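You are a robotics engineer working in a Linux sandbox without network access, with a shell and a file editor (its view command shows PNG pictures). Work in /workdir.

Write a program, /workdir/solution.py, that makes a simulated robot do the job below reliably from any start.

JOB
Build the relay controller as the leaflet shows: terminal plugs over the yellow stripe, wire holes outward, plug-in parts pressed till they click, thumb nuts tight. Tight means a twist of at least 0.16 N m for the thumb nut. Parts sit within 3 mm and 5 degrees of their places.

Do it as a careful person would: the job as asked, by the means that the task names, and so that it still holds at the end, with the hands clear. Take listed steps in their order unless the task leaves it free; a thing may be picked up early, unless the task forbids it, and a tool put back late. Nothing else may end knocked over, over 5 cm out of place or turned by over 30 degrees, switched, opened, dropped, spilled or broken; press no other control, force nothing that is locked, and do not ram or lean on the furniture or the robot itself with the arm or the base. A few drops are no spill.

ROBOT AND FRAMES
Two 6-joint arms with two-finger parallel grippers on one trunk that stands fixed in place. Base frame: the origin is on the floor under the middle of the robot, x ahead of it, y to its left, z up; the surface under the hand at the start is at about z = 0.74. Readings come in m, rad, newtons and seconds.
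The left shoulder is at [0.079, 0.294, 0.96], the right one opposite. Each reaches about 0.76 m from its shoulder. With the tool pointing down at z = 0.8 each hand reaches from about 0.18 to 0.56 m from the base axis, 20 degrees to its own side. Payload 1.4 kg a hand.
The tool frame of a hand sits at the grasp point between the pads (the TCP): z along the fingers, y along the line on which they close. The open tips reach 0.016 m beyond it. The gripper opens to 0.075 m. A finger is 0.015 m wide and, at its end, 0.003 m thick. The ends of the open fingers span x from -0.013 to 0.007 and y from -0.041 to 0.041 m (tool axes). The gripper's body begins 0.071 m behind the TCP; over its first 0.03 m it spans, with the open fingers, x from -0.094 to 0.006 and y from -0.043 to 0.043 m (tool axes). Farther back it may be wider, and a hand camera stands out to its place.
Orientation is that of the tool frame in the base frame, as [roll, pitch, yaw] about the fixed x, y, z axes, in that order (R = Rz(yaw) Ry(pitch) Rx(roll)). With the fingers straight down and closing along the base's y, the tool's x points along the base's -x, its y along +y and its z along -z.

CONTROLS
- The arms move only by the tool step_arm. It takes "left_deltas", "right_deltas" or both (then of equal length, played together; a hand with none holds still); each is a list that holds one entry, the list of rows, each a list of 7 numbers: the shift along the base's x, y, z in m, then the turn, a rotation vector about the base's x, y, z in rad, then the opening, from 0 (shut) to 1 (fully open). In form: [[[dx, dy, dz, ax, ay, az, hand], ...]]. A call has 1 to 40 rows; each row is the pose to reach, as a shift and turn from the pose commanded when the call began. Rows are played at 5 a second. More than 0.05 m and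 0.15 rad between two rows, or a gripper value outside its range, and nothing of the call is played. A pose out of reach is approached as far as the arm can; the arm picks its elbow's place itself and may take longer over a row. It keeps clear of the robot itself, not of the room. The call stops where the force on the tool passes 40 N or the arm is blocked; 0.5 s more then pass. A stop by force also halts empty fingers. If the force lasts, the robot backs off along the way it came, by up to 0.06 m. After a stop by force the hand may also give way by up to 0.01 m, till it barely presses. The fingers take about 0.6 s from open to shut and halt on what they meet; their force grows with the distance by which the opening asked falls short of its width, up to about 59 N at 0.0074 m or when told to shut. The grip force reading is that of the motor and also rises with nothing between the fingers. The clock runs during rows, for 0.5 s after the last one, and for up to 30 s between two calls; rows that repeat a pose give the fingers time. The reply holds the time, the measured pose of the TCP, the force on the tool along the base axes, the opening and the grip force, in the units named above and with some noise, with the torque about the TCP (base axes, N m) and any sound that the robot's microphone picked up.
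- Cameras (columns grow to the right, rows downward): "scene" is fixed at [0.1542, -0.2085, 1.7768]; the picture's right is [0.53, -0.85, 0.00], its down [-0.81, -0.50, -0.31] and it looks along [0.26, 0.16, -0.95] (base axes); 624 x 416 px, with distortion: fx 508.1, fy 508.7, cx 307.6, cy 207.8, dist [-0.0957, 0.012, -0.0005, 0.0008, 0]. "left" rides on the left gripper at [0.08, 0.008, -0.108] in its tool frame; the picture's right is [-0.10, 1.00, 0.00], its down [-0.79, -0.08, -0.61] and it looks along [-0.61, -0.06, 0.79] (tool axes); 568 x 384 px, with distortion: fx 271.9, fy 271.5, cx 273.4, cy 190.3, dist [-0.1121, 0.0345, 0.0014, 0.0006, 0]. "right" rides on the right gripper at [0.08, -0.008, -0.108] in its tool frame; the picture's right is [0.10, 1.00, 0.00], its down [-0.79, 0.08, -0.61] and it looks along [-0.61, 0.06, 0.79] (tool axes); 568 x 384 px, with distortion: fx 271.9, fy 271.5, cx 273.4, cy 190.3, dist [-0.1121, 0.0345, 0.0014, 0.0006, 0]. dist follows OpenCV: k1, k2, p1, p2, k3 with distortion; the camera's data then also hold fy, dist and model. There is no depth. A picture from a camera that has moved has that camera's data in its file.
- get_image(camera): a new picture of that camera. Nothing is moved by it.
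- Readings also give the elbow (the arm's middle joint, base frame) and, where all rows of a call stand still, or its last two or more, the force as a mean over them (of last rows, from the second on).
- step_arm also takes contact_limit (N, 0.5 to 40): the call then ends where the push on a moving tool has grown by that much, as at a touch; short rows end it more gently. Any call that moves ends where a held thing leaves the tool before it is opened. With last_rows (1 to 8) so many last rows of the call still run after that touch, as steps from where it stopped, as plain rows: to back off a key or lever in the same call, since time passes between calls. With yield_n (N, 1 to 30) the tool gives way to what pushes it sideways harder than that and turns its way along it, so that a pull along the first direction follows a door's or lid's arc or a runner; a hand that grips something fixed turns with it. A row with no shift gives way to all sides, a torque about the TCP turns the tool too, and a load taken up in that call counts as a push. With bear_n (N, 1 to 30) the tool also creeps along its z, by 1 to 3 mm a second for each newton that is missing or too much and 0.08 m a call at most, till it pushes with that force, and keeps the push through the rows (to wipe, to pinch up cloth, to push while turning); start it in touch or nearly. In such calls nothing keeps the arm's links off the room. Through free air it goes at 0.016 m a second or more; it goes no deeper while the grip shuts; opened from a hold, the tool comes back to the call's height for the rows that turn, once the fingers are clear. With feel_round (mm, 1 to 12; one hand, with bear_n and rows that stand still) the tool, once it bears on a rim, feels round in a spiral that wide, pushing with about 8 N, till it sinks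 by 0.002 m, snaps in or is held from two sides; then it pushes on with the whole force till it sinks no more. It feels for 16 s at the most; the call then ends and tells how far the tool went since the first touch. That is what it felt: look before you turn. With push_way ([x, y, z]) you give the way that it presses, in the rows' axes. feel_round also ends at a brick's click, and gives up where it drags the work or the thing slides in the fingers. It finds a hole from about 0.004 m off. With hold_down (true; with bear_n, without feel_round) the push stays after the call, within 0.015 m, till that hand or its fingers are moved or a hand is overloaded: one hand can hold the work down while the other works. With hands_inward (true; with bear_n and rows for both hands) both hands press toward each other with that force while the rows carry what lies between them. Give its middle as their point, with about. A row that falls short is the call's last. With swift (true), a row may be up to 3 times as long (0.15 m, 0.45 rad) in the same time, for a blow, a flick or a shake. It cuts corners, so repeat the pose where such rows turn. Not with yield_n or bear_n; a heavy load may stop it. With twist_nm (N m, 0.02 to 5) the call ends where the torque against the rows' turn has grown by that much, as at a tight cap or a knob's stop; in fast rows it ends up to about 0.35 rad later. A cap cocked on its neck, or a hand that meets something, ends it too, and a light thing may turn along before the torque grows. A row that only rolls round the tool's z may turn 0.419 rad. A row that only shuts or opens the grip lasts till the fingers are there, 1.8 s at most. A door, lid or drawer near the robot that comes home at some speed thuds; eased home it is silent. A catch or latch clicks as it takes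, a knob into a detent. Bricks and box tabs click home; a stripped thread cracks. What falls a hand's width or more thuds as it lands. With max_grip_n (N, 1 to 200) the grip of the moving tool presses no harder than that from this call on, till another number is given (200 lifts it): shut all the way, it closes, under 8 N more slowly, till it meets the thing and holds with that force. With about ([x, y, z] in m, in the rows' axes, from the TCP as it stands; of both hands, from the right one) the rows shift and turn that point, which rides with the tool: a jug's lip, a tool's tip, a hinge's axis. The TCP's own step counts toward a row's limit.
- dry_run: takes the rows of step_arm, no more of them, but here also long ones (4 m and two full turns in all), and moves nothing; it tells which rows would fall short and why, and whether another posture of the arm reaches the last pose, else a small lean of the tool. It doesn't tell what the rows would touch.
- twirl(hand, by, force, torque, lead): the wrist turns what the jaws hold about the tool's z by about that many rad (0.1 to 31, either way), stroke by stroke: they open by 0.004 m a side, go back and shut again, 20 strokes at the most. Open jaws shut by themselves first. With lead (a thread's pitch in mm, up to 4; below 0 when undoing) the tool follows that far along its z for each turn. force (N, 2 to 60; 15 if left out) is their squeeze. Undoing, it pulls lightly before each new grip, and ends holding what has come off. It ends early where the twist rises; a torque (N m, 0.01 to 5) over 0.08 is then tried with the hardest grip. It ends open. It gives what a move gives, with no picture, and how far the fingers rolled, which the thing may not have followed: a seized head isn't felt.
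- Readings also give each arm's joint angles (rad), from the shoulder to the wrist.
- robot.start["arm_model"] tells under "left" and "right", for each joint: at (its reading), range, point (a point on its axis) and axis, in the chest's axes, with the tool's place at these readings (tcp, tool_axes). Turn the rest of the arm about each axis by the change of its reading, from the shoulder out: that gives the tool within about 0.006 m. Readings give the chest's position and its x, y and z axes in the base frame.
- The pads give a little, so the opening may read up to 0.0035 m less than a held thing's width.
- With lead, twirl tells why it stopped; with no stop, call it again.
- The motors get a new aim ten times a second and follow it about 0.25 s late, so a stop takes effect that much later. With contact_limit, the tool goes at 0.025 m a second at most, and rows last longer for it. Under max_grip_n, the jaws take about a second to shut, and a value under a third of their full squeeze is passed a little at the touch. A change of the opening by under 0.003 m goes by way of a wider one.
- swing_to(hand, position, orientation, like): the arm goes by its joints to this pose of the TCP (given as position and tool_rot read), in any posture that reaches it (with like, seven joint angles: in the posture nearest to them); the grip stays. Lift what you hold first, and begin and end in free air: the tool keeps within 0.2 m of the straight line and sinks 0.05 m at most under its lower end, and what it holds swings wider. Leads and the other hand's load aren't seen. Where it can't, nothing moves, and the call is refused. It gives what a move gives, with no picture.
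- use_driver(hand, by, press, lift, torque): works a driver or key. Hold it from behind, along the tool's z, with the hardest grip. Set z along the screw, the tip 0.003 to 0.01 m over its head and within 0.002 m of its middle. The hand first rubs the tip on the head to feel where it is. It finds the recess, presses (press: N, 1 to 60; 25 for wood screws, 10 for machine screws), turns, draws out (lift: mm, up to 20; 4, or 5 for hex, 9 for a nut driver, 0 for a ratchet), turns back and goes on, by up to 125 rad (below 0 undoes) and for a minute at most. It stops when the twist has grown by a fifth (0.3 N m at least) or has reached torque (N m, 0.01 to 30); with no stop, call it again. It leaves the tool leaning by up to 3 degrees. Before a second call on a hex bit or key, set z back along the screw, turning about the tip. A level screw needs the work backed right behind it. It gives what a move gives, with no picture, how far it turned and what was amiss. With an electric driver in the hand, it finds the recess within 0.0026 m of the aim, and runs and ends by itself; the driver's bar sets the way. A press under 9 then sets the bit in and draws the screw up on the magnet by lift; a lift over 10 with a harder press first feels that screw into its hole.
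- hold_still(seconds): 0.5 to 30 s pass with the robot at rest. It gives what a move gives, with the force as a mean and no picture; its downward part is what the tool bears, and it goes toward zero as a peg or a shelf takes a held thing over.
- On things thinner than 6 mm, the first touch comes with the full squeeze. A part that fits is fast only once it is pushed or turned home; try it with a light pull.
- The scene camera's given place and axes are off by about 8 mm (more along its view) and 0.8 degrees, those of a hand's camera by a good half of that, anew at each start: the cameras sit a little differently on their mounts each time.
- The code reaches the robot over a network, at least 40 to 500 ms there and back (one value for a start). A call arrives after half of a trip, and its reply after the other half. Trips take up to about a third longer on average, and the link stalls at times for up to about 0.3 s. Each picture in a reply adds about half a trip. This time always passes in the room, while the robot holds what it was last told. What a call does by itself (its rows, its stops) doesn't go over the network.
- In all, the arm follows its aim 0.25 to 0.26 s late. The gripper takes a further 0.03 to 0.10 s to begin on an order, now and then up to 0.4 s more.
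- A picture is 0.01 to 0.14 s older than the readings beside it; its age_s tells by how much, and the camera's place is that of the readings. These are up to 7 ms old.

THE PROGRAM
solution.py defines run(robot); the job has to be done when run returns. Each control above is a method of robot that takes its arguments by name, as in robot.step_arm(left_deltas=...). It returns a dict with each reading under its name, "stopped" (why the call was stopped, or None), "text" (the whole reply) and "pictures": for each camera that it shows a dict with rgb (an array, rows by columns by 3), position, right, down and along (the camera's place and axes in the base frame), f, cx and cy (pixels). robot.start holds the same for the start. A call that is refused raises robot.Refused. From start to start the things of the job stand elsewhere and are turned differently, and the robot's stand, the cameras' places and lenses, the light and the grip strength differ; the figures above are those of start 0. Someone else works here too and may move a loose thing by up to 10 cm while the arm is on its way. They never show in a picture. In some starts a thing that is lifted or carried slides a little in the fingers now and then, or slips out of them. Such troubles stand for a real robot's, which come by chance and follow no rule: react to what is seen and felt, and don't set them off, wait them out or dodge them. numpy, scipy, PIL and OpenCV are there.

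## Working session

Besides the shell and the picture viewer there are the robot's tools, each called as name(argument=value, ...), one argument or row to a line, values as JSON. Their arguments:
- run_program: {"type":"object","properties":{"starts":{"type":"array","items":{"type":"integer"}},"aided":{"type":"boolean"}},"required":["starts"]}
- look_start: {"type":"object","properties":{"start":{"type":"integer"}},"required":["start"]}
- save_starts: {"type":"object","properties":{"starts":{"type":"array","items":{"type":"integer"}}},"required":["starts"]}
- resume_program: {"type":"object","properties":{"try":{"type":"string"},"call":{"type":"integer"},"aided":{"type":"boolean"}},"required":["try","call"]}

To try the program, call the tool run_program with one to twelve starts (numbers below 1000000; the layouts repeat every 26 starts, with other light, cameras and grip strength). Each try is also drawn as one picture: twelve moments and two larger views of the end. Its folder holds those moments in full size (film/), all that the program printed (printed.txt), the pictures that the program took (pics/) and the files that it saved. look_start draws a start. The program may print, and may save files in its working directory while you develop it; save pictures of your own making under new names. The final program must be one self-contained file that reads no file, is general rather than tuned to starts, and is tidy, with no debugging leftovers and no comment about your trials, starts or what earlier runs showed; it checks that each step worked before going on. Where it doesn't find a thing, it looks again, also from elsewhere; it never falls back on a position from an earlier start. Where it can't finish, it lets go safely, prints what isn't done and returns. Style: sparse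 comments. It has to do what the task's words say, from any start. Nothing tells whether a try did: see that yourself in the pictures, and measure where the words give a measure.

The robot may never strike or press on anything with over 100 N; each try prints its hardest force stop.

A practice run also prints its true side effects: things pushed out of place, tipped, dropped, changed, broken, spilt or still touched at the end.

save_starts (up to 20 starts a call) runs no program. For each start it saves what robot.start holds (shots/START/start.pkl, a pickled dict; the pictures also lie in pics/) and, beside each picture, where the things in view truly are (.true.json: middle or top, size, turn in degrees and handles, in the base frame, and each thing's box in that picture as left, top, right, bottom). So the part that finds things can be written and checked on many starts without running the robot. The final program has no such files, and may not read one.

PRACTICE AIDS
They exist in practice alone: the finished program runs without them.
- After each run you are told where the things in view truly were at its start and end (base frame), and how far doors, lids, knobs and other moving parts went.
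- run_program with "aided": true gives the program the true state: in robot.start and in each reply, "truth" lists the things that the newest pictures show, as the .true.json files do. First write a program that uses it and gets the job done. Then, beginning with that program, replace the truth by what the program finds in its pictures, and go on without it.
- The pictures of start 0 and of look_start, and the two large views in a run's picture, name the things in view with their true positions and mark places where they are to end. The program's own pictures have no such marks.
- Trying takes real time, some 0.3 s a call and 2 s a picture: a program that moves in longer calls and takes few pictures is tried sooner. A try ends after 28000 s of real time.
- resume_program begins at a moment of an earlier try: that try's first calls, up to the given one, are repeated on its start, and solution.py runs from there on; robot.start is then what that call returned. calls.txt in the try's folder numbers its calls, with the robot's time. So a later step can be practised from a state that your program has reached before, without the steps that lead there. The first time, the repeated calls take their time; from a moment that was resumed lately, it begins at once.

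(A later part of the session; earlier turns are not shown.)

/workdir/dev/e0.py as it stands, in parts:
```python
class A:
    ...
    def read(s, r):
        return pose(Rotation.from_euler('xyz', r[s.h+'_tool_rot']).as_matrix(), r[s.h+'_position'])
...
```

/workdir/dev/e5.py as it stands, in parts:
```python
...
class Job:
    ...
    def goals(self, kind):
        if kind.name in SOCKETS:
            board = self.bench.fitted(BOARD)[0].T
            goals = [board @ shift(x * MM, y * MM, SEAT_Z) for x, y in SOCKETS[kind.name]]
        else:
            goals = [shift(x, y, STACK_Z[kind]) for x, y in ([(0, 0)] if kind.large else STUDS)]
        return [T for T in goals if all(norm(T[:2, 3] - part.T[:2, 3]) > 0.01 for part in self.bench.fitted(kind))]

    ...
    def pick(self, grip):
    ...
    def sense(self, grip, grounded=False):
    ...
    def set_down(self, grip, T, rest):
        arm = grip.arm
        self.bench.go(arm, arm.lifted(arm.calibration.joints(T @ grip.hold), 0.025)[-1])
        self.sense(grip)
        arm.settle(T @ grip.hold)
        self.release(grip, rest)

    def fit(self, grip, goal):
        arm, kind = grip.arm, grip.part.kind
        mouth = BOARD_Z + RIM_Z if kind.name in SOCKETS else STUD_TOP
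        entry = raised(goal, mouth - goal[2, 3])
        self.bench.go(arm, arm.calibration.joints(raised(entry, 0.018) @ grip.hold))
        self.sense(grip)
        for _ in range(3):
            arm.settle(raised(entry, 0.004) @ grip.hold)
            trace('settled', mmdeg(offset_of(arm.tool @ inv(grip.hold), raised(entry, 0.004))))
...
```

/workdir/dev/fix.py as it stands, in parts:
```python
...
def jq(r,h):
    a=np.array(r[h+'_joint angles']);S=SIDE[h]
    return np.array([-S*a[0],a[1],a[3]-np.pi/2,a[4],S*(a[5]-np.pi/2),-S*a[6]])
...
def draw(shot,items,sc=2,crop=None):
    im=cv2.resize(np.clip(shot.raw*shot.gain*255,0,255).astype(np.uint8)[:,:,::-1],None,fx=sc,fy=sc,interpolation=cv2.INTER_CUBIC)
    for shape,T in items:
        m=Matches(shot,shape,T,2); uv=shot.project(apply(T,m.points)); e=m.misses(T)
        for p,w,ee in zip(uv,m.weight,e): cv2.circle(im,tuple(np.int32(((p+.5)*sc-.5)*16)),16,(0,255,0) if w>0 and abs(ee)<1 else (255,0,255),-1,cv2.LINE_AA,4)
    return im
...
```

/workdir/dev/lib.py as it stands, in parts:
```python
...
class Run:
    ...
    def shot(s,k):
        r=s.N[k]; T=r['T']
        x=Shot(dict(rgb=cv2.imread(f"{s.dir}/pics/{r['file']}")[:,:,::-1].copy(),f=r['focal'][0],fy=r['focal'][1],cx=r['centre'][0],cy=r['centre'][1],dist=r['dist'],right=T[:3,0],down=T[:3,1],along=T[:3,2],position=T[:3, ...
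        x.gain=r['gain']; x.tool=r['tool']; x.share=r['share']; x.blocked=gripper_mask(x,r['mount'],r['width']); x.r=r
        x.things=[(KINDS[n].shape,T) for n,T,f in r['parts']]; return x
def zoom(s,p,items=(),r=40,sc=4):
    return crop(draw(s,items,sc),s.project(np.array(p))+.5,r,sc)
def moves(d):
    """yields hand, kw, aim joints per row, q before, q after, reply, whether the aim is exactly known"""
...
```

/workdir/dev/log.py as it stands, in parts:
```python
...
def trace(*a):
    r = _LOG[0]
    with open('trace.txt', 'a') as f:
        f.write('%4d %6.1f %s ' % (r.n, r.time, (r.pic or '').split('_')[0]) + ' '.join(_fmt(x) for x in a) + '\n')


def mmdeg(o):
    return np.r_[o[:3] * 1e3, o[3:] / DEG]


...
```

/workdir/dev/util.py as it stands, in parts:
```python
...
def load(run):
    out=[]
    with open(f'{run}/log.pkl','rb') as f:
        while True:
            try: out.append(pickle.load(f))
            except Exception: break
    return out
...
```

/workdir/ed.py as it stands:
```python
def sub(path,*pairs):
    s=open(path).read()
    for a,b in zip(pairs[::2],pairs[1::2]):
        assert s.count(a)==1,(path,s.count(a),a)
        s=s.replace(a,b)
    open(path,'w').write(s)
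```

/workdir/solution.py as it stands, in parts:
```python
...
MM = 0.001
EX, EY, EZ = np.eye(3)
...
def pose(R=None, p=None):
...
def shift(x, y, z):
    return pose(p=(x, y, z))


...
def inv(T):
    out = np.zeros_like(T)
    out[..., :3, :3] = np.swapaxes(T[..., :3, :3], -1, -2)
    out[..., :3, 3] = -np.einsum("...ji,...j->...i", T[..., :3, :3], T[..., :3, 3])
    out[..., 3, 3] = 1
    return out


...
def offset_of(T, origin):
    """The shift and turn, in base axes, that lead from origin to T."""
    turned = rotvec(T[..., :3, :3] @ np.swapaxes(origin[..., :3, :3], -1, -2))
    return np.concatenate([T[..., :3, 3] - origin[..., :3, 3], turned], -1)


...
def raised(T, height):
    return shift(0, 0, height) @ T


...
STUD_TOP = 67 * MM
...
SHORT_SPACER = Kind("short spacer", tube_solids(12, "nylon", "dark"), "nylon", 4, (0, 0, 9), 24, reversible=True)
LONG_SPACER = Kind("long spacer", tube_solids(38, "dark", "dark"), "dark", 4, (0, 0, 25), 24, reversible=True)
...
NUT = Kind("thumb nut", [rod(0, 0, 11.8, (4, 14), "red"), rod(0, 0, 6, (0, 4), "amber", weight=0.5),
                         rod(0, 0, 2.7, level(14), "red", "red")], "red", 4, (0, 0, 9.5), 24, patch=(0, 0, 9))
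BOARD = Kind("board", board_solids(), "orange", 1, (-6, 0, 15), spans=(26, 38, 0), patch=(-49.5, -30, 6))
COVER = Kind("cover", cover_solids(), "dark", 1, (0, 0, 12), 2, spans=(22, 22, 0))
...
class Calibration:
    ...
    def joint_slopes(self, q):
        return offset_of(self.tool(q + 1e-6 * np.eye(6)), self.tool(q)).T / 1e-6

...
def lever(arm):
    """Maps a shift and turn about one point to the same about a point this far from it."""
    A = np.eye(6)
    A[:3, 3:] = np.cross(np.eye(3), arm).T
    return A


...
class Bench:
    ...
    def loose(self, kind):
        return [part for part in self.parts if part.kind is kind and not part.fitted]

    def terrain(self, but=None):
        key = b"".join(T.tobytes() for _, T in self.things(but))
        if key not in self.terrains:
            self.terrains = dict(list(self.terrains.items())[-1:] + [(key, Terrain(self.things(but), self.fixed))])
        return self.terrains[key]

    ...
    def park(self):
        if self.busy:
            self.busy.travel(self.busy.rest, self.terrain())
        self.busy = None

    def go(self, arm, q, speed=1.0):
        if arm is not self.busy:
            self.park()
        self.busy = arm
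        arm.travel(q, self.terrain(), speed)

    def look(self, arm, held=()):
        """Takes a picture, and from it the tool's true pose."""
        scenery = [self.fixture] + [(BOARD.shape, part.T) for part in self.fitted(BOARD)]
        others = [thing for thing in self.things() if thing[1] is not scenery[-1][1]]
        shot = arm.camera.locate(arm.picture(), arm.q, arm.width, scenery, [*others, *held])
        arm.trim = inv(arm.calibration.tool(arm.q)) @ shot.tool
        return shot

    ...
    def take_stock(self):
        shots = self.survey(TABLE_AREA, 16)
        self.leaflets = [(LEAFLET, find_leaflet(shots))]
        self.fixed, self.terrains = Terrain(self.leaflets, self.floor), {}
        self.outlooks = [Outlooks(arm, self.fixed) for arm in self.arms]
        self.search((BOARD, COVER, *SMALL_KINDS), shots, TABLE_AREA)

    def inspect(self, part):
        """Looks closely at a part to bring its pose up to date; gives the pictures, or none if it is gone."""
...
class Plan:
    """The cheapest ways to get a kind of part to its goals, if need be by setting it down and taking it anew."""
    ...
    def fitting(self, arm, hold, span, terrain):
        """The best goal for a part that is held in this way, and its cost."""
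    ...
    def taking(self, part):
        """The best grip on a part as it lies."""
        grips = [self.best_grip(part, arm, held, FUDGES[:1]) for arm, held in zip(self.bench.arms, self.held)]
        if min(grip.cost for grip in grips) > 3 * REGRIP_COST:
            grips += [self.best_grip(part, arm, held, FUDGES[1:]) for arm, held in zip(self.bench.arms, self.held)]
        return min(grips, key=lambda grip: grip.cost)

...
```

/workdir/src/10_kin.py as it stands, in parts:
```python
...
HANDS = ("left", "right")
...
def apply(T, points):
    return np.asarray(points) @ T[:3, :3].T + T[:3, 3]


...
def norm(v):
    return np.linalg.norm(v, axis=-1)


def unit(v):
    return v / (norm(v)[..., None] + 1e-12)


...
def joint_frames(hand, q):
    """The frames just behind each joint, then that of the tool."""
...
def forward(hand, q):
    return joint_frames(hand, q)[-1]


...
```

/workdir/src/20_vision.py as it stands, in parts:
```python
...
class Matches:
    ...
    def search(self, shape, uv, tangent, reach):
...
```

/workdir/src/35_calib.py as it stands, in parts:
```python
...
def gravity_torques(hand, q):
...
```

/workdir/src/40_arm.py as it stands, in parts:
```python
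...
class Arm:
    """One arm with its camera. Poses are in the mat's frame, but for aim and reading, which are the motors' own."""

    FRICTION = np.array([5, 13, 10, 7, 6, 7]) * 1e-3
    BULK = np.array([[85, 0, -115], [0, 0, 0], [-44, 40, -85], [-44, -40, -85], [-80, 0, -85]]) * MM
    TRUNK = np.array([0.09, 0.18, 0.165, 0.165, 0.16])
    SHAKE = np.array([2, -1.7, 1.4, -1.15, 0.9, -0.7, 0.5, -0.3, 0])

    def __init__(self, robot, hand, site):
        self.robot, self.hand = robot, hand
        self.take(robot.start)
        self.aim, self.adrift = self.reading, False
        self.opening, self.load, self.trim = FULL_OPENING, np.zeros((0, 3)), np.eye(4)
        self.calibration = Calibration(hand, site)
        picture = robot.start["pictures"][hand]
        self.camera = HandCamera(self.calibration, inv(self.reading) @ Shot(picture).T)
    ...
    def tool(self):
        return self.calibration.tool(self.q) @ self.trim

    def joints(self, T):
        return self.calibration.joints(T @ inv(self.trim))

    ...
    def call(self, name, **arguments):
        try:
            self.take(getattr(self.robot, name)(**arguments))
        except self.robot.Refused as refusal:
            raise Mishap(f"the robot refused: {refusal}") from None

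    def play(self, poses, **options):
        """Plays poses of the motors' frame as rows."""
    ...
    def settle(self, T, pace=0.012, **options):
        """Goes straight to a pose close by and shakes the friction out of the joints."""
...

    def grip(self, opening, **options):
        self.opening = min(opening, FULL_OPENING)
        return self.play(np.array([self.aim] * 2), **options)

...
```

```bash
cd /workdir && cat > t13.py <<'E'
exec(open('dev/lib.py').read())
np.set_printoptions(precision=2)
rad=lambda q3:np.sqrt(.264**2+.2522**2+2*.264*.2522*np.cos(q3+np.arctan2(.245,.06)))
k=0;Z=[]
for i,h,kw,A,q0,q1,r,ok in moves('runs/010_start11'):
    if A[-1][2]<-1.05 and ok and norm(r[h+'_ft_force'])<30 and abs(A[-1]-q1)[1]<.06:
        T=forward(h,A[-1]); F=joint_frames(h,A[-1]); u=unit(F[3][:3,3]-F[1][:3,3]); p=T[:3,3]*1e3
        e=(rad(q1[2])-rad(A[-1][2]))*1e3; Z.append([e,(np.round(p)-p)@u,(np.round(p/2)*2-p)@u,len(A)])
Z=np.array(Z); print(Z[:,0]); print(Z[:,3].astype(int)); print(np.corrcoef(Z.T)[0])
L=[r for n,kw,r in load('runs/010_start11') if n=='step_arm' and 'left_deltas' in kw][30:130]
print(np.std([r['right_position'] for r in L],0)*1e3, np.std([r['right_ft_force'] for r in L],0))
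print(L[12]['text'])
E
python3 -W ignore t13.py
```

```text
[-2.03 -0.77 -0.26 -0.23 -1.5  -0.73  0.02 -0.41 -0.39 -0.5  -0.7  -0.81 -0.93 -1.32  1.24  0.31 -0.49 -0.32  0.54 -0.21 -0.38 -0.61  0.09  0.09 -0.65 -0.46 -0.71 -0.65 -0.51 -0.42 -0.38 -0.06  0.04
 -0.01 -0.1   0.04 -0.69 -0.49 -1.23 -0.12 -0.1  -0.39 -0.05 -0.05 -0.26 -1.12 -0.32 -0.15 -1.27 -0.44 -0.29 -0.29 -0.05 -0.6  -0.86 -0.68 -0.65 -0.88 -0.94 -0.45 -0.38 -0.03 -0.24 -0.03 -0.19 -0.05]
[17  9 13  8 13  9  9 13  8 13  9  1  1  1  1  1  1  1  1  1  1  1  1  1  1  1  1  1 13  9 13  8 13  9  9 13  8 13  9  9  9 13  8 13  9  9 13  8 13  9  1  1  1  1  1  1  1  1  1  1  1  1  1  1  1  1]
[ 1.   -0.16  0.05 -0.19]
[0.39 0.14 0.52] [0.67 0.57 0.53]
time: 136.8
left_position: [0.3044, -0.1095, 0.7662]
left_tool_rot: [-3.102, -0.049, 2.688]
left_ft_force: [3.6, -5.2, 14.7]
left_moment: [0.05, -0.06, -0.07]
left_grip_width: 0.0
left_finger_force: 44.1
left_joint angles: [0.967, 1.25, 0.0, 0.717, 1.197, 1.511, 0.513]
left_elbow: [0.2139, 0.077, 1.0429]
right_position: [0.2721, -0.4703, 0.9784]
right_tool_rot: [-3.142, 0.0, 2.749]
right_ft_force: [1.5, -1.0, 0.2]
right_moment: [-0.02, -0.04, 0.02]
right_grip_width: 0.0751
right_finger_force: 0.0
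right_joint angles: [-0.637, 0.161, 0.0, 1.658, 1.323, 1.571, -0.244]
right_elbow: [0.11, -0.3371, 1.221]
left joints allow a turn about the tool's z of: [2.618, -1.571]
chest position: [0.0001, 0.0, 0.9599]
chest axes: [[1.0, 0.0, 0.0001], [0.0, 1.0, -0.0001], [-0.0001, 0.0001, 1.0]]
```

```bash
cd /workdir && grep -n -A22 "==== board" runs/008_start2/trace.txt | sed -e 's/ trim \[[^]]*\]//' | grep -v "settled\|track" | cut -d- -f2- | cut -c1-200; cat > t9.py <<'E'
exec(open('dev/lib.py').read())
R=Run('008_start2'); ims=[]
for k in (66,68,71,78,83):
    s=R.shot(k); ims.append(zoom(s,apply(s.tool,[0,0,.016]),r=38,sc=3))
ks=[k for k in R.N if R.N[k]['held'] and R.N[k]['width']>.02][:5]; print(ks)
a=np.hstack(ims); b=np.hstack([draw(R.shot(k),[],1) for k in (ks[1],ks[2])])
cv2.imwrite('v/a.png',np.vstack([a[:,:1136],b]))
E
python3 -W ignore t9.py
```

```text
5.5 369.3 1.1 | 4.2 -2.9 -148.4> <-0.3 374.5 24.7 | 177.1 -4.2 -58.1>
 194  336.7 222 miss [-1.0 -0.9 -1.7 0.6 -0.0 -0.1]
 195  338.8 222 gripped 27.900 26.000 None
 196  338.8 224 sense 0.786 rating 0.657 moved [0.6 0.2 0.2 -0.1 0.1 0.2] <-5.7 369.9 1.1 | 4.3 -2.6 -148.7>
 196  338.8 224 goal <0.0 0.0 17.0 | 0.0 0.0 0.0> 0.140 None inf
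 198  345.5 226 sense 0.821 rating 0.666 moved [-0.1 0.0 0.4 -0.1 -0.0 -0.1] <-0.4 0.9 85.2 | -0.5 0.4 0.8>
 200  348.1 228 sense 0.816 rating 0.649 moved [-0.0 0.0 0.0 -0.0 0.0 0.0] <-0.3 -0.2 67.6 | -0.2 0.3 0.2>
 200  348.1 228 miss [-0.3 -0.2 0.6 -0.2 0.3 0.2]
 201  369.2 228 felt [1.5 1.7 -51.7 0.5 -0.8 0.4] time: 369.2 [-4.0 2.6 8.0]
 202  369.2 231 sense 0.672 rating 0.649 moved [-0.4 -0.1 0.0 0.1 -1.4 0.1] <0.9 0.8 16.4 | -0.9 -0.8 0.1>
 203  371.8 231 lowered [0.3 0.4 -0.8 -0.2 -0.0 -0.1] None [-4.3 4.1 7.7]
 204  371.8 233 sense 0.678 rating 0.653 moved [-0.1 0.0 0.1 0.1 -0.0 -0.0] <0.9 0.5 16.4 | -0.3 0.0 0.1>
 211  382.1 240 inspect relay 2 0.482 0.401 <106.7 120.1 -0.0 | 0.0 0.0 64.9>
 211  382.1 240 ==== relay left 0.183 <106.7 120.1 -0.0 | 0.0 0.0 64.9> <106.7 120.1 30.0 | 180.0 -0.0 -115.1>
 215  387.0 244 miss [0.5 -1.2 -2.8 0.2 -0.1 0.6]
[224, 226, 228, 231, 233]
```

View /workdir/v/a.png

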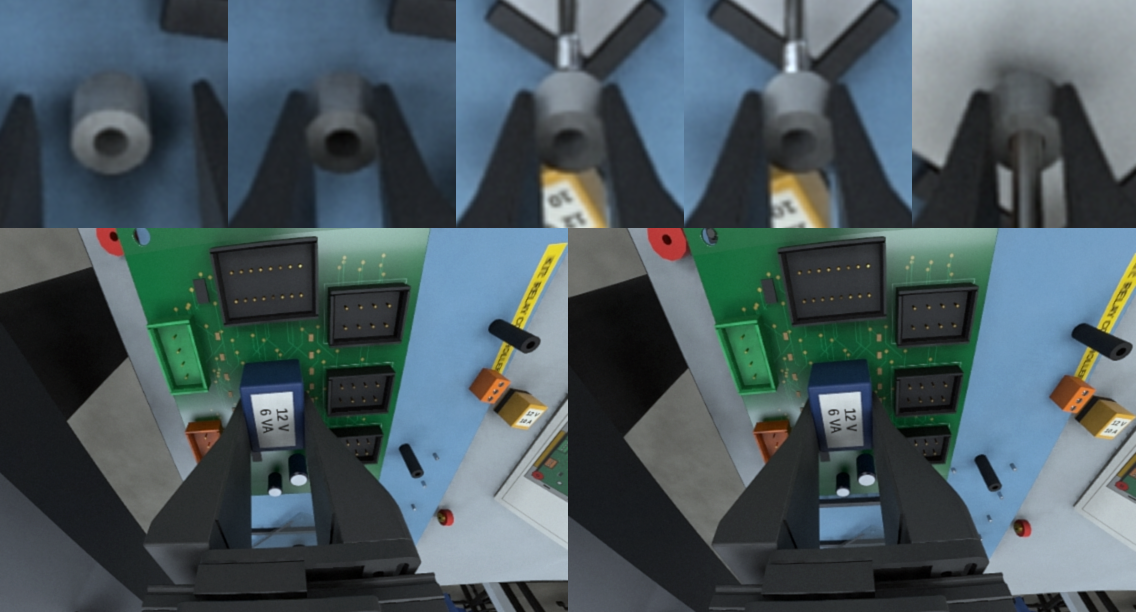

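```bash
cd /workdir && python3 - <<'E'
from ed import sub
sub('src/40_arm.py','''    SHAKE = np.array([2, -1.7, 1.4, -1.15, 0.9, -0.7, 0.5, -0.3, 0])
''','''    STIFFNESS = np.array([80, 80, 80, 10, 10, 10])
    SHAKE = np.array([1.5, -1.7, 1.55, -1.4, 1.25, -1.1, 1, -0.9, 0])
''','''    def grip(self''','''    def pushing(self, q, force, point):
        """How far the joints' aims have to lead for this force, or these forces, at a point."""
        J = lever(point - self.calibration.tool(q)[:3, 3]) @ self.calibration.joint_slopes(q)
        return force @ J[:3] / self.STIFFNESS

    def grip(self''')
s=open('dev/e5.py').read()
s=s[:s.index('    def fit(self')]+'''
    def peck(self, grip, goal, n):
        arm, kind = grip.arm, grip.part.kind
        rng = np.random.default_rng(int(arm.q[0] * 1e4) % 1000)
        entry = raised(goal, STUD_TOP - goal[2, 3])
        self.bench.go(arm, arm.calibration.joints(raised(entry, 0.018) @ grip.hold))
        self.sense(grip)
        arm.settle(raised(entry, 0.006) @ grip.hold)
        self.sense(grip)
        where = lambda: offset_of(arm.tool @ inv(grip.hold), entry)
        for i in range(n):
            off = np.r_[rng.uniform(-1, 1, 2) * (0.003 if i < n - 1 else 0), 0]
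            E = pose(p=off) @ entry
            arm.settle(raised(E, 0.006) @ grip.hold)
            self.bench.look(arm, [(kind.shape, arm.tool @ inv(grip.hold))]) if i % 4 == 3 else None
            a = where()
            path = arm.joints(np.array([raised(E, z * MM) @ grip.hold for z in (3, 0, -2, -4, -7, -10, -12)]))
            if i % 2: path += 0.6 * (-1) ** np.arange(7)[:, None] * arm.FRICTION * [0, 1, 1, 0, 0, 0]
            arm.play(forward(arm.hand, path))
            b = where(); c = b; style = ''
            if b[2] > -0.0035:
                style = 'AB'[rng.integers(2)]
                k = np.arange(30)
                if style == 'A':
                    r, ang, F = 0.005 * np.sqrt(k / 30), k * 0.55, np.where(k % 2, -4.5, 1.0)
                else:
                    r, ang, F = (0.004 + 0.008 * k / 30) * (-1) ** k, k * 0.3, -2.0 + 0 * k
                poses = np.array([shift(x, y, b[2]) @ E @ grip.hold for x, y in zip(r * np.cos(ang), r * np.sin(ang))])
                path = arm.joints(poses) + arm.pushing(arm.q, F[:, None] * EZ, entry[:3, 3])
                arm.play(forward(arm.hand, np.vstack([path, arm.joints(raised(E, -0.012) @ grip.hold)])))
                c = where()
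            trace('peck', kind.name[:5], i % 2, off[:2] * 1e3, mmdeg(a)[[0, 1, 2, 5]], mmdeg(b)[:3], style, mmdeg(c)[:3] if style else '')


def run(robot):
    job = Job(robot); bench = job.bench
    bench.take_stock()
    for kind, n in ((LONG_SPACER, 16), (SHORT_SPACER, 12), (BOARD, 12), (COVER, 12), (NUT, 10)):
        plan = Plan(bench, kind, job.goals(kind))
        for _ in range(3):
            part = min(bench.loose(kind), key=lambda part: plan.taking(part).cost)
            if not bench.inspect(part):
                bench.parts.remove(part); continue
            grip = plan.taking(part); home = part.T
            trace('====', kind.name, grip.arm.hand, grip.cost, part.T, part.T @ grip.hold)
            try:
                job.pick(grip); break
            except Mishap as m:
                trace('mishap', m); grip.arm.grip(grip.span + 2 * grip.gap)
        else:
            continue
        goal, cost = plan.fitting(grip.arm, grip.hold, grip.span, bench.terrain())
        if goal is not None: job.peck(grip, goal, n)
        if kind is NUT:
            arm = grip.arm
            job.sense(grip)
            for by in (3, 6, 12, 12):
                arm.call('twirl', hand=arm.hand, by=by, force=20, torque=0.22, lead=0.8)
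                trace('twirl', arm.tool); bench.look(arm)
            arm.aim, arm.adrift, arm.opening = arm.reading, True, 0.05
            break
        job.set_down(grip, home, home)
    bench.park()
'''
open('dev/e7.py','w').write(s)
E
cat src/*.py dev/e7.py dev/log.py > solution.py && python3 -c "import solution"
```

```text
(no output)
```

run_program(
  starts=[0,11,21],
)

```text
start 0: the program ran to its end; ended at 425 s after 186 calls; force stops 0; side effects: none; picture: runs/011_start0/film.png
truly, at the start (base frame, m): short spacer middle [0.463, -0.242, 0.754], turned 123.0 degrees; long spacer middle [0.238, -0.048, 0.759], turned -54.0 degrees; short spacer middle [0.499, -0.149, 0.754], turned -11.0 degrees; long spacer middle [0.442, -0.313, 0.767], turned -42.0 degrees; short spacer middle [0.539, -0.111, 0.754], turned 79.0 degrees; long spacer middle [0.243, -0.197, 0.759], turned -44.0 degrees; short spacer middle [0.565, -0.162, 0.746], turned -2.0 degrees; long spacer middle [0.608, -0.339, 0.759], turned -75.0 degrees; main board middle [0.381, 0.374, 0.761], turned 174.0 degrees; clear cover middle [0.332, -0.25, 0.767], turned -90.0 degrees; plug-in relay middle [0.677, 0.229, 0.755], turned 83.0 degrees; plug-in relay middle [0.457, 0.206, 0.763], turned -5.0 degrees; plug-in relay middle [0.574, 0.088, 0.75], turned 0.0 degrees; green terminal plug middle [0.484, 0.078, 0.758], turned -27.0 degrees; orange terminal plug middle [0.533, -0.058, 0.758], turned -33.0 degrees; processor module middle [0.624, 0.273, 0.749], turned -14.0 degrees
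truly, at the end (base frame, m): short spacer middle [0.462, -0.244, 0.754], turned 130.0 degrees; long spacer middle [0.238, -0.048, 0.759], turned -54.0 degrees; short spacer middle [0.499, -0.149, 0.754], turned -11.0 degrees; long spacer middle [0.441, -0.314, 0.767], turned -60.0 degrees; short spacer middle [0.539, -0.111, 0.754], turned 79.0 degrees; long spacer middle [0.243, -0.197, 0.759], turned -44.0 degrees; short spacer middle [0.565, -0.162, 0.746], turned -2.0 degrees; long spacer middle [0.608, -0.339, 0.759], turned -75.0 degrees; main board middle [0.369, 0.373, 0.761], turned 174.0 degrees; clear cover middle [0.332, -0.25, 0.767], turned -90.0 degrees; plug-in relay middle [0.677, 0.229, 0.755], turned 83.0 degrees; plug-in relay middle [0.457, 0.206, 0.763], turned -5.0 degrees; plug-in relay middle [0.574, 0.088, 0.75], turned 0.0 degrees; green terminal plug middle [0.484, 0.078, 0.758], turned -27.0 degrees; orange terminal plug middle [0.533, -0.058, 0.758], turned -33.0 degrees; processor module middle [0.624, 0.273, 0.749], turned -14.0 degrees
^^^^^^^^^^^^^^^^^^
  File "solution.py", line 1396, in go
    arm.travel(q, self.terrain(), speed)
    ~~~~~~~~~~^^^^^^^^^^^^^^^^^^^^^^^^^^
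  File "solution.py", line 1104, in travel
    raise Mishap(f"the {self.hand} arm was held up: {self.stopped}")
<run_path>.Mishap: the left arm was held up: stopped in row 8 (left hand): the held thing left the tool; the commanded pose is now the measured one

wall 521 calls 490 cpu 25

start 11: the program ran to its end; ended at 534 s after 225 calls; force stops 0; side effects: none; picture: runs/011_start11/film.png
truly, at the start (base frame, m): short spacer middle [0.442, 0.101, 0.754], turned 0.0 degrees; long spacer middle [0.452, -0.144, 0.767], turned 113.0 degrees; short spacer middle [0.565, 0.11, 0.746], turned -130.0 degrees; long spacer middle [0.496, -0.231, 0.767], turned -90.0 degrees; short spacer middle [0.565, -0.084, 0.746], turned -58.0 degrees; long spacer middle [0.521, -0.077, 0.767], turned -114.0 degrees; short spacer middle [0.344, -0.097, 0.754], turned -137.0 degrees; long spacer middle [0.479, -0.106, 0.767], turned 123.0 degrees; main board middle [0.301, 0.369, 0.767], turned 109.0 degrees; clear cover middle [0.318, -0.261, 0.766], turned 83.0 degrees; plug-in relay middle [0.624, 0.289, 0.755], turned -178.0 degrees; plug-in relay middle [0.423, 0.4, 0.763], turned 1.0 degrees; plug-in relay middle [0.462, 0.264, 0.763], turned 44.0 degrees; green terminal plug middle [0.456, 0.316, 0.758], turned -10.0 degrees; orange terminal plug middle [0.328, 0.222, 0.758], turned -8.0 degrees; processor module middle [0.479, 0.171, 0.757], turned -34.0 degrees
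truly, at the end (base frame, m): short spacer middle [0.443, 0.1, 0.754], turned 14.0 degrees; long spacer middle [0.452, -0.146, 0.767], turned 130.0 degrees; short spacer middle [0.565, 0.11, 0.746], turned -130.0 degrees; long spacer middle [0.496, -0.231, 0.767], turned -90.0 degrees; short spacer middle [0.565, -0.084, 0.746], turned -58.0 degrees; long spacer middle [0.521, -0.077, 0.767], turned -114.0 degrees; short spacer middle [0.344, -0.097, 0.754], turned -137.0 degrees; long spacer middle [0.479, -0.106, 0.767], turned 123.0 degrees; main board middle [0.303, 0.366, 0.767], turned 108.0 degrees; clear cover middle [0.32, -0.257, 0.767], turned 86.0 degrees; plug-in relay middle [0.624, 0.289, 0.755], turned -178.0 degrees; plug-in relay middle [0.423, 0.4, 0.763], turned 1.0 degrees; plug-in relay middle [0.462, 0.264, 0.763], turned 44.0 degrees; green terminal plug middle [0.456, 0.316, 0.758], turned -10.0 degrees; orange terminal plug middle [0.328, 0.222, 0.758], turned -8.0 degrees; processor module middle [0.479, 0.171, 0.757], turned -34.0 degrees
^^^^^^^^^^^^^^^^
  File "solution.py", line 1396, in go
    arm.travel(q, self.terrain(), speed)
    ~~~~~~~~~~^^^^^^^^^^^^^^^^^^^^^^^^^^
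  File "solution.py", line 1104, in travel
    raise Mishap(f"the {self.hand} arm was held up: {self.stopped}")
<run_path>.Mishap: the right arm was held up: stopped in row 9 (right hand): the held thing left the tool; the commanded pose is now the measured one

wall 639 calls 606 cpu 29

start 21: the program ran to its end; ended at 800 s after 325 calls; force stops 0; side effects: none; picture: runs/011_start21/film.png
truly, at the start (base frame, m): short spacer middle [0.282, -0.266, 0.746], turned -16.0 degrees; long spacer middle [0.506, -0.352, 0.767], turned 82.0 degrees; short spacer middle [0.627, -0.25, 0.746], turned 168.0 degrees; long spacer middle [0.283, -0.17, 0.759], turned -169.0 degrees; short spacer middle [0.522, -0.448, 0.754], turned 65.0 degrees; long spacer middle [0.551, -0.188, 0.767], turned 72.0 degrees; short spacer middle [0.645, -0.388, 0.746], turned -134.0 degrees; long spacer middle [0.613, -0.072, 0.759], turned -62.0 degrees; main board middle [0.359, 0.247, 0.765], turned 92.0 degrees; clear cover middle [0.382, -0.35, 0.767], turned -90.0 degrees; plug-in relay middle [0.53, -0.085, 0.763], turned -42.0 degrees; plug-in relay middle [0.525, 0.195, 0.763], turned -62.0 degrees; plug-in relay middle [0.575, 0.298, 0.755], turned -94.0 degrees; green terminal plug middle [0.528, 0.039, 0.758], turned 106.0 degrees; orange terminal plug middle [0.47, 0.255, 0.758], turned -108.0 degrees; thumb nut middle [0.614, 0.259, 0.747], turned -173.0 degrees
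truly, at the end (base frame, m): short spacer middle [0.282, -0.266, 0.746], turned -16.0 degrees; long spacer middle [0.505, -0.353, 0.767], turned 72.0 degrees; short spacer middle [0.627, -0.25, 0.746], turned 168.0 degrees; long spacer middle [0.283, -0.17, 0.759], turned -169.0 degrees; short spacer middle [0.522, -0.448, 0.754], turned 52.0 degrees; long spacer middle [0.551, -0.188, 0.767], turned 72.0 degrees; long spacer middle [0.613, -0.072, 0.759], turned -62.0 degrees; main board middle [0.379, 0.25, 0.764], turned 97.0 degrees; clear cover middle [0.382, -0.35, 0.767], turned -91.0 degrees; plug-in relay middle [0.53, -0.085, 0.763], turned -42.0 degrees; plug-in relay middle [0.525, 0.195, 0.763], turned -62.0 degrees; plug-in relay middle [0.575, 0.298, 0.755], turned -94.0 degrees; green terminal plug middle [0.528, 0.039, 0.758], turned 106.0 degrees; orange terminal plug middle [0.47, 0.255, 0.758], turned -108.0 degrees; processor module middle [0.599, -0.15, 0.757], turned -59.0 degrees; thumb nut middle [0.614, 0.259, 0.747], turned -173.0 degrees
wall 905 calls 872 cpu 28
```

```bash
cd /workdir && grep -h "peck\|mishap\|twirl\|Error" runs/011_start0/trace.txt | cut -c18- | sed 's/peck //'
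```

```text
eck long  0 [1.2 -1.4] [0.7 -2.1 3.9 0.0] [3.6 -0.1 0.7] B [1.3 -0.6 -8.7]
eck long  1 [2.9 -0.6] [1.8 -1.9 3.3 0.0] [4.2 0.3 0.4] B [4.0 -0.5 0.6]
eck long  0 [1.8 -1.7] [1.2 -2.9 3.9 -0.1] [4.8 -1.1 0.6] A [3.8 -1.4 0.5]
eck long  1 [1.8 -2.1] [-0.2 -2.4 3.5 -0.0] [2.3 -1.1 0.2] B [2.6 -2.1 0.2]
eck long  0 [-1.0 -2.2] [-0.5 -3.4 3.6 -0.1] [-0.3 -2.2 0.2] B [0.7 -1.4 -3.9]
eck long  1 [1.2 2.4] [0.1 -0.1 3.7 -0.2] [3.3 1.5 -0.2] A [2.6 2.5 0.2]
eck long  0 [1.2 2.0] [0.3 0.7 4.0 -0.0] [3.2 2.6 0.3] A [3.1 2.0 0.0]
eck long  1 [-0.5 -2.3] [0.7 -2.6 4.4 0.2] [0.0 -3.0 0.0] B [-0.6 -3.1 0.0]
eck long  0 [1.7 -1.4] [0.7 -2.4 6.0 0.0] [4.8 -1.1 0.2] A [4.2 -0.4 0.1]
eck long  1 [-1.7 1.7] [-0.6 -0.5 4.4 -0.2] [-0.8 -0.5 -9.8]  
eck long  0 [-1.6 -2.0] [-3.4 -2.3 4.5 0.2] [-0.2 -0.6 -3.4] B [-0.4 0.1 -7.4]
eck long  1 [-1.4 2.0] [-0.9 -0.8 4.4 -0.3] [-0.3 0.4 -10.3]  
eck long  0 [-2.8 -2.2] [-3.3 -3.5 4.5 -0.0] [-0.1 -1.0 -5.2]  
eck long  1 [-1.6 1.9] [-2.5 -0.1 4.1 -0.2] [-0.8 0.1 -10.0]  
eck long  0 [1.2 -1.6] [0.1 -2.3 2.6 0.2] [1.4 -1.5 -5.8]  
eck long  1 [0.0 -0.0] [0.2 -0.1 5.1 -0.1] [-0.4 -0.4 -9.5]  
eck short 0 [0.7 -0.0] [0.6 -1.0 6.7 -0.3] [2.6 1.0 -0.8] A [0.5 -1.4 -9.9]
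eck short 1 [2.5 -2.6] [1.7 -2.2 3.8 0.1] [1.3 -2.9 -9.0]  
eck short 0 [-1.2 1.3] [-2.4 -0.1 3.7 -0.1] [0.8 0.4 -2.3] A [0.1 -0.3 -10.0]
eck short 1 [2.5 -1.9] [-0.3 -1.3 5.1 0.1] [0.3 -1.4 -8.9]  
eck short 0 [2.6 -2.3] [0.8 -2.8 5.7 0.3] [4.7 -0.1 -0.5] A [4.7 -1.9 -1.2]
eck short 1 [-0.7 2.2] [-2.2 0.2 4.2 -0.1] [-0.7 0.6 -8.8]  
eck short 0 [0.6 1.3] [0.1 0.8 5.2 -0.0] [2.0 1.9 -0.6] B [0.6 0.6 -7.0]
eck short 1 [0.3 2.3] [1.0 -0.7 3.7 -0.2] [2.4 0.9 -1.2] B [0.9 -0.1 -7.6]
eck short 0 [-0.1 1.5] [-0.4 0.2 3.4 -0.1] [2.1 1.5 -0.8] B [1.1 -0.1 -7.7]
eck short 1 [0.5 -2.1] [0.8 -3.1 5.1 0.1] [0.7 -2.3 -7.8]  
eck short 0 [2.3 0.0] [1.5 -1.6 3.7 -0.1] [3.0 -0.3 -0.9] A [2.0 -1.1 -8.8]
eck short 1 [-0.0 -0.0] [1.3 -0.2 5.9 -0.0] [-0.1 0.0 -9.3]  
ishap width
t None: job.peck(grip, goal, n)
py", line 1761, in peck
```

```bash
cd /workdir && for s in 0 11 21; do echo "-- $s"; sed -n '/==== board/,$p' runs/011_start$s/trace.txt | grep "^ *[0-9]" | sed -e 's/ trim \[[^]]*\]//' | grep -v "settled\|track\|goal\|inspect" | cut -c13-170 | sed 's/peck //' | grep -v "^... [bc][oa][av][re][dr] [01]"; done; cat > t14.py <<'E'
import re,glob,numpy as np,cv2
K=['long','short','board','cover','thumb']; im=np.full((500,1250,3),255,np.uint8)
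for i in range(5):
    for j in range(2):
        for r in (1,2,3,4): cv2.circle(im,(125+250*i,125+250*j),25*r,(200,200,200))
    cv2.putText(im,K[i],(250*i+5,15),0,.5,(0,0,0))
for f in glob.glob('runs/011*/trace.txt'):
    for l in open(f):
        m=re.search(r'peck (\w+) +(\d) (.*)',l)
        if not m: continue
        v=[np.array(x.split(),float) for x in re.findall(r'\[(.*?)\]',m[3])]; i=K.index(m[1])
        p=v[1][:2] ; c=(0,160,0) if len(v)==3 else (0,0,255)
        cv2.circle(im,(int(125+250*i+25*p[0]),int(125+25*p[1])),4,c,-1 if m[2]=='1' else 1)
        p=v[2][:2]; c=(0,160,0) if len(v)==3 else (255,100,0) if v[3][2]<-3.5 else (0,0,255)
        cv2.putText(im,'o' if len(v)==3 else 'A' if ' A ' in l else 'B',(int(121+250*i+25*p[0]),int(379+25*p[1])),0,.4,c)
cv2.imwrite('v/a.png',im)
E
python3 t14.py
```

```text
-- 0
198 ==== board left 0.430 <34.2 378.0 -0.9 | 0.0 -0.0 -95.8> <34.7 383.2 23.1 | 180.0 -5.0 84.2>
203 miss [3.8 6.9 -18.1 -1.4 1.4 -0.1]
205 miss [3.8 6.9 -17.9 -1.3 1.6 -0.1]
207 miss [3.8 6.9 -17.9 -1.3 1.7 -0.1]
207 gripped 0.700 38.000 None
207 mishap width
213 ==== board left 0.437 <34.5 378.4 -0.9 | 0.0 0.0 -96.0> <35.1 383.6 23.1 | 180.0 -5.0 84.0>
218 miss [0.5 -0.7 -1.7 -0.2 0.0 -0.1]
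218 gripped 40.000 38.000 None
220 sense 0.541 rating 0.609 moved [0.0 -0.3 0.1 0.1 0.0 0.1] <34.0 378.6 -0.8 | 0.3 0.0 -96.0>
220 Traceback (most recent call last):
-- 11
201 ==== board left 0.257 <-45.5 322.8 5.3 | 4.7 -1.6 -160.9> <-39.9 326.8 29.1 | 178.4 -4.7 -70.8>
205 miss [1.0 -8.9 -18.1 1.9 1.1 -0.0]
207 miss [0.9 -8.9 -18.2 1.9 1.2 -0.2]
210 miss [0.9 -9.0 -18.1 1.9 1.2 -0.2]
210 gripped 0.000 26.000 None
210 mishap width
216 ==== board left 0.257 <-38.5 324.7 5.4 | 4.7 -2.0 -158.0> <-33.0 329.1 29.1 | 178.0 -4.7 -67.8>
220 miss [1.4 -6.2 -17.7 1.5 1.3 -0.4]
222 miss [1.5 -6.1 -17.7 1.5 1.3 -0.3]
225 miss [1.4 -6.2 -17.7 1.5 1.2 -0.3]
225 gripped 0.000 26.000 None
225 mishap width
231 ==== board left 0.257 <-48.4 320.4 5.6 | 4.7 -1.3 -163.9> <-42.7 324.1 29.4 | 178.7 -4.7 -73.7>
236 miss [-0.1 -6.5 -17.8 1.6 0.8 -0.2]
238 miss [-0.1 -6.6 -17.7 1.2 0.8 -0.2]
240 miss [-0.1 -6.5 -17.7 1.3 1.0 -0.2]
240 gripped 0.000 26.000 None
240 mishap width
256 ==== cover right 0.301 <-28.7 -305.8 8.4 | -5.1 -0.8 172.7> <-28.6 -306.9 29.3 | -179.2 -0.1 82.7>
261 miss [0.4 1.5 -0.5 -0.3 -0.0 -0.1]
261 gripped 21.100 22.000 None
263 sense 0.469 rating 0.628 moved [-0.3 -0.0 0.1 0.1 -0.1 0.3] <-27.4 -306.0 8.2 | -5.0 -0.7 172.3>
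263 Traceback (most recent call last):
-- 21
196 ==== board left 0.727 <-38.0 351.0 3.8 | 5.2 -0.6 -178.1> <-31.7 351.0 27.5 | 179.4 9.8 -88.2>
203 miss [-0.9 -7.6 -19.0 2.0 0.8 -0.1]
205 miss [-0.8 -7.7 -19.0 1.5 0.7 0.0]
208 miss [-0.7 -7.7 -18.8 1.6 0.7 0.4]
208 gripped 0.500 26.000 None
208 mishap width
214 ==== board left 0.735 <-35.7 351.8 3.2 | 4.8 -0.4 -177.9> <-29.6 351.7 26.9 | 179.6 10.2 -88.0>
218 miss [-1.7 -8.6 -19.5 1.9 0.8 -0.1]
220 miss [-1.6 -8.6 -19.5 1.9 0.7 -0.1]
223 miss [-1.7 -8.5 -19.5 2.2 0.8 -0.2]
223 gripped 0.000 26.000 None
223 mishap width
231 ==== board left 0.855 <-20.6 353.5 3.5 | 4.7 -0.7 -174.3> <-14.3 353.8 27.2 | 179.3 10.3 -84.4>
235 miss [-2.8 -7.7 -18.8 1.4 0.7 -0.5]
238 miss [-2.6 -7.7 -19.1 1.8 0.6 -0.4]
240 miss [-2.5 -7.8 -18.9 1.7 0.6 -0.2]
240 gripped 0.000 26.000 None
240 mishap width
255 ==== cover right 0.152 <-14.7 -245.1 8.9 | -0.0 -0.0 -180.0> <-14.7 -245.1 29.9 | 180.0 -0.0 -180.0>
259 miss [-1.5 -1.5 -1.8 0.1 -0.3 0.0]
259 gripped 21.100 22.000 None
261 sense 0.645 rating 0.633 moved [-0.3 -0.1 0.1 -0.0 0.0 -0.0] <-14.8 -246.3 9.0 | 0.0 -0.1 -179.8>
263 sense 0.822 rating 0.686 moved [-0.1 -0.0 0.4 -0.0 -0.2 0.0] <-0.8 -0.3 83.1 | 0.0 0.2 -179.7>
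265 sense 0.817 rating 0.693 moved [-0.0 0.0 0.1 -0.0 -0.1 -0.0] <-2.1 -0.4 69.6 | 0.2 -0.1 179.9>
297 sense 0.639 rating 0.630 moved [-0.1 0.1 -0.1 -0.1 -0.5 0.1] <-14.3 -244.9 36.4 | -0.1 1.1 179.8>
304 ==== thumb nut left 0.388 <156.6 211.8 -0.0 | 0.0 -0.0 -131.4> <156.8 212.6 18.5 | 180.0 -5.0 -101.4>
311 miss [0.7 -0.7 -3.0 0.5 -0.1 -0.2]
313 miss [-0.0 1.3 0.5 -0.0 0.1 -0.6]
313 gripped 21.600 23.600 None
315 sense 0.598 rating 0.860 moved [-0.3 0.2 -0.0 -0.0 0.2 -0.0] <157.3 211.6 0.1 | 0.5 0.1 -131.7>
318 sense 0.765 rating 0.492 moved [-0.0 -0.1 0.1 0.0 -0.0 0.0] <-56.6 83.0 79.8 | -0.5 -0.6 -164.2>
320 sense 0.758 rating 0.487 moved [0.0 -0.0 -0.0 0.0 0.1 0.0] <-53.4 79.4 76.8 | 0.4 0.3 -164.7>
320 thumb 0 [2.5 1.3] [1.7 2.0 7.5 0.1] [3.6 -0.6 0.8] B [-0.0 0.6 -1.8]
320 thumb 1 [0.4 -2.2] [1.3 -1.0 2.3 0.3] [1.4 -2.9 0.5] B [-0.0 -4.4 0.5]
320 thumb 0 [-1.4 -1.5] [-1.8 -2.5 5.7 -0.1] [-0.1 -4.2 0.4] A [1.0 -3.5 1.1]
332 thumb 1 [2.4 0.2] [-0.1 -1.9 6.9 -0.3] [2.9 -2.0 1.2] A [-0.1 -0.3 -1.7]
332 thumb 0 [-0.9 1.1] [-0.1 0.5 1.4 0.4] [0.3 0.2 -1.4] A [-1.3 -0.3 -1.6]
332 thumb 1 [1.8 0.6] [1.0 0.6 5.9 0.1] [2.1 -0.6 0.8] B [-0.8 -1.3 -1.6]
332 thumb 0 [2.3 0.2] [-0.3 0.9 0.3 0.2] [-0.1 -0.8 -1.7] B [0.8 -0.3 -1.6]
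346 thumb 1 [1.5 -0.5] [0.0 2.6 4.3 0.2] [-0.6 -1.0 -2.3] B [0.0 -0.7 -2.3]
346 thumb 0 [-2.4 -0.1] [-1.2 -0.9 -1.8 0.3] [-1.8 -1.8 -2.6] A [-1.6 -1.7 -2.5]
346 thumb 1 [0.0 0.0] [-0.9 2.2 0.6 0.3] [-1.1 -1.3 -3.1] B [-0.9 -1.3 -2.6]
356 sense 0.784 rating 0.499 moved [0.1 0.0 -0.7 0.0 0.0 0.0] <-52.8 79.7 65.5 | 0.2 -0.3 -164.7>
356 twirl <-45.6 77.7 79.8 | -179.6 4.7 54.4>
358 twirl <-52.2 81.6 71.1 | 177.7 4.1 11.5>
361 twirl <-54.9 78.0 63.8 | 178.3 4.3 10.9>
363 twirl <-56.5 78.9 52.5 | 178.8 4.6 10.9>
```

View /workdir/v/a.png

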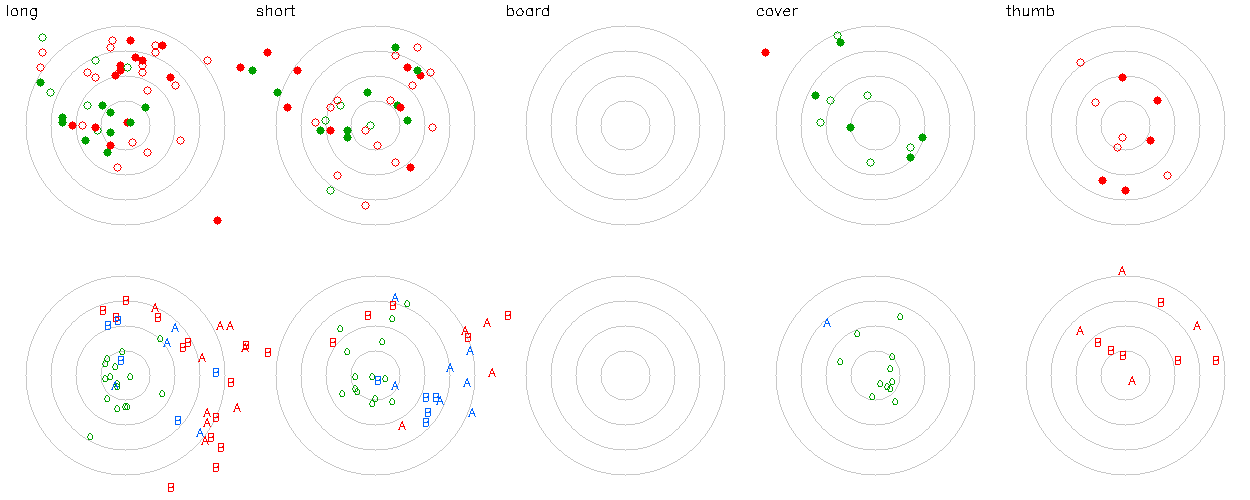

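```bash
cd /workdir && cat >> dev/lib.py <<'E'
import re
def extra(r): return ' / '.join(x for x in r['text'].split('\n') if not re.match(r'(time|left_|right_|chest|stops so|left joints|right joints)',x))
E
cat > t13.py <<'E'
exec(open('dev/lib.py').read())
np.set_printoptions(precision=1)
for d in sorted(glob.glob('runs/011*')):
    for n,kw,r in load(d):
        if n=='twirl': print(kw['by'],r['time'],r['left_grip_width'],jq(r,'left'),extra(r))
    for i,h,kw,A,q0,q1,r,ok in moves(d):
        if r['stopped']: print(len(A),np.array(kw[h+'_deltas'][0])[:10,:3].T*1e3,(forward(h,q1)-forward(h,q0))[:3,3]*1e3,r[h+'_grip_width'],extra(r))
ALL=[]
for d in sorted(glob.glob('runs/008*')+glob.glob('runs/01[01]*')):
  for hand in HANDS:
    E=[]
    for i,h,kw,A,q0,q1,r,ok in moves(d):
        if h==hand and ok and len(A)>=4 and abs(A[-1]-q0).max()>.15 and (np.diff(A[-4:,1])[1:]*np.diff(A[-4:,1])[:-1]>0).all() and A[-1,2]>-.7 and forward(h,q1)[2,3]>.8:
            v=A[-1]-A[-3]; E.append(np.where(abs(v)>.02,(A[-1]-q1)*np.sign(v),np.nan)*1e3); ALL.append((np.where(abs(v)>.02,np.sign(v),0),(A[-1]-q1)*1e3,gravity_torques(h,q1)))
    if len(E)>15: print(d[5:],hand[0],len(E),np.nanmean(E,0),np.nanstd(E,0))
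S,E,Tq=map(np.array,zip(*ALL))
for j in range(6):
    m=S[:,j]!=0; X=np.c_[np.ones(m.sum()),S[m,j],S[m,j]*abs(Tq[m,j]),Tq[m,j]]; c=np.linalg.lstsq(X,E[m,j],rcond=None)[0]; print(j,m.sum(),c,'res %.1f'%np.std(X@c-E[m,j]),'tq',np.percentile(Tq[m,j],[10,90]))
E
python3 -W ignore t13.py
```

```text
16 [[   0.1    0.1    2.8   10.3   15.8   19.2   20.6   20.    17.2   12.3]
 [   0.     0.    -6.8  -29.8  -55.2  -82.9 -112.4 -143.7 -176.3 -210. ]
 [  23.5   65.1   96.6   98.3   99.7  100.7  101.5  102.   102.3  102.5]] [ 19.9 -70.3  96.4] 0.0032 stopped in row 8 (left hand): the held thing left the tool; the commanded pose is now the measured one
26 [[ 0.   0.9  6.3 11.2 15.6 19.6 23.2 26.4 29.3 32. ]
 [-0.   1.6 12.4 23.3 34.2 45.1 56.  66.9 77.8 88.9]
 [24.2 60.5 63.8 66.9 69.8 72.4 74.8 77.  78.9 80.6]] [22.7 52.1 73.4] 0.0 stopped in row 9 (right hand): the held thing left the tool; the commanded pose is now the measured one
3 721.5 0.0348 [-0.9  0.8 -0.2  1.  -0.1  1.3] fingers rolled: 3.002 / strokes: 2
6 746.5 0.0219 [-0.9  0.7 -0.   0.9 -0.1  2.1] fingers rolled: 0.052 / strokes: 3 / stopped: the arm has no room for the strokes
12 769.1 0.0208 [-0.9  0.7 -0.   0.9 -0.1  2.1] fingers rolled: 0.052 / strokes: 3 / stopped: the arm has no room for the strokes
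12 791.1 0.0192 [-0.9  0.7  0.   0.9 -0.1  2.1] fingers rolled: 0.052 / strokes: 3 / stopped: the arm has no room for the strokes
008_start19 l 34 [ 3.9 12.2  7.8  6.1  5.8  6.9] [1.8 4.3 3.6 3.5 2.7 2.1]
008_start19 r 29 [ 5.9 12.  10.3  6.3  8.6  8. ] [1.3 3.1 5.1 5.  2.2 3.5]
008_start2 l 36 [ 5.2 12.7 10.7  6.7  7.5  6.9] [2.  4.8 6.7 4.1 2.4 3. ]
008_start2 r 23 [ 5.7 13.7 10.9  9.   8.3  6.1] [2.6 3.6 7.4 5.1 3.4 3. ]
011_start0 r 17 [ 3.6 12.5  6.5  5.5  7.4  8.3] [2.  5.1 5.7 3.6 0.8 1.6]
011_start11 l 23 [ 3.6 13.4 11.7  8.7  7.6  8.2] [2.  3.1 4.3 3.8 1.7 3.1]
011_start11 r 18 [ 4.3 11.1  7.2  7.1 10.7  7.8] [3.  2.8 4.2 5.5 2.1 2.9]
011_start21 l 20 [ 4.1 12.7  9.7  7.1  8.8  5.6] [ 3.1  5.5 10.3  6.1  1.7  4.1]
011_start21 r 24 [ 4.4 12.4  8.1  7.3  8.5  9.1] [3.5 6.5 8.5 6.8 2.5 3.2]
0 190 [-0.4  5.   0.   0. ] res 2.6 tq [0. 0.]
1 197 [ 0.4  6.6  0.7 -0.1] res 4.3 tq [ 6.6 11.7]
2 204 [-10.3  11.5  -0.3   1.6] res 6.2 tq [4.5 5.3]
3 167 [ 0.9  6.   2.5 -2.8] res 4.7 tq [-0.   0.7]
4 112 [ 0.5  6.8  2.9 -6.1] res 2.4 tq [-0.3  0.3]
5 238 [-0.1  7.4  0.   0. ] res 3.1 tq [0. 0.]
```

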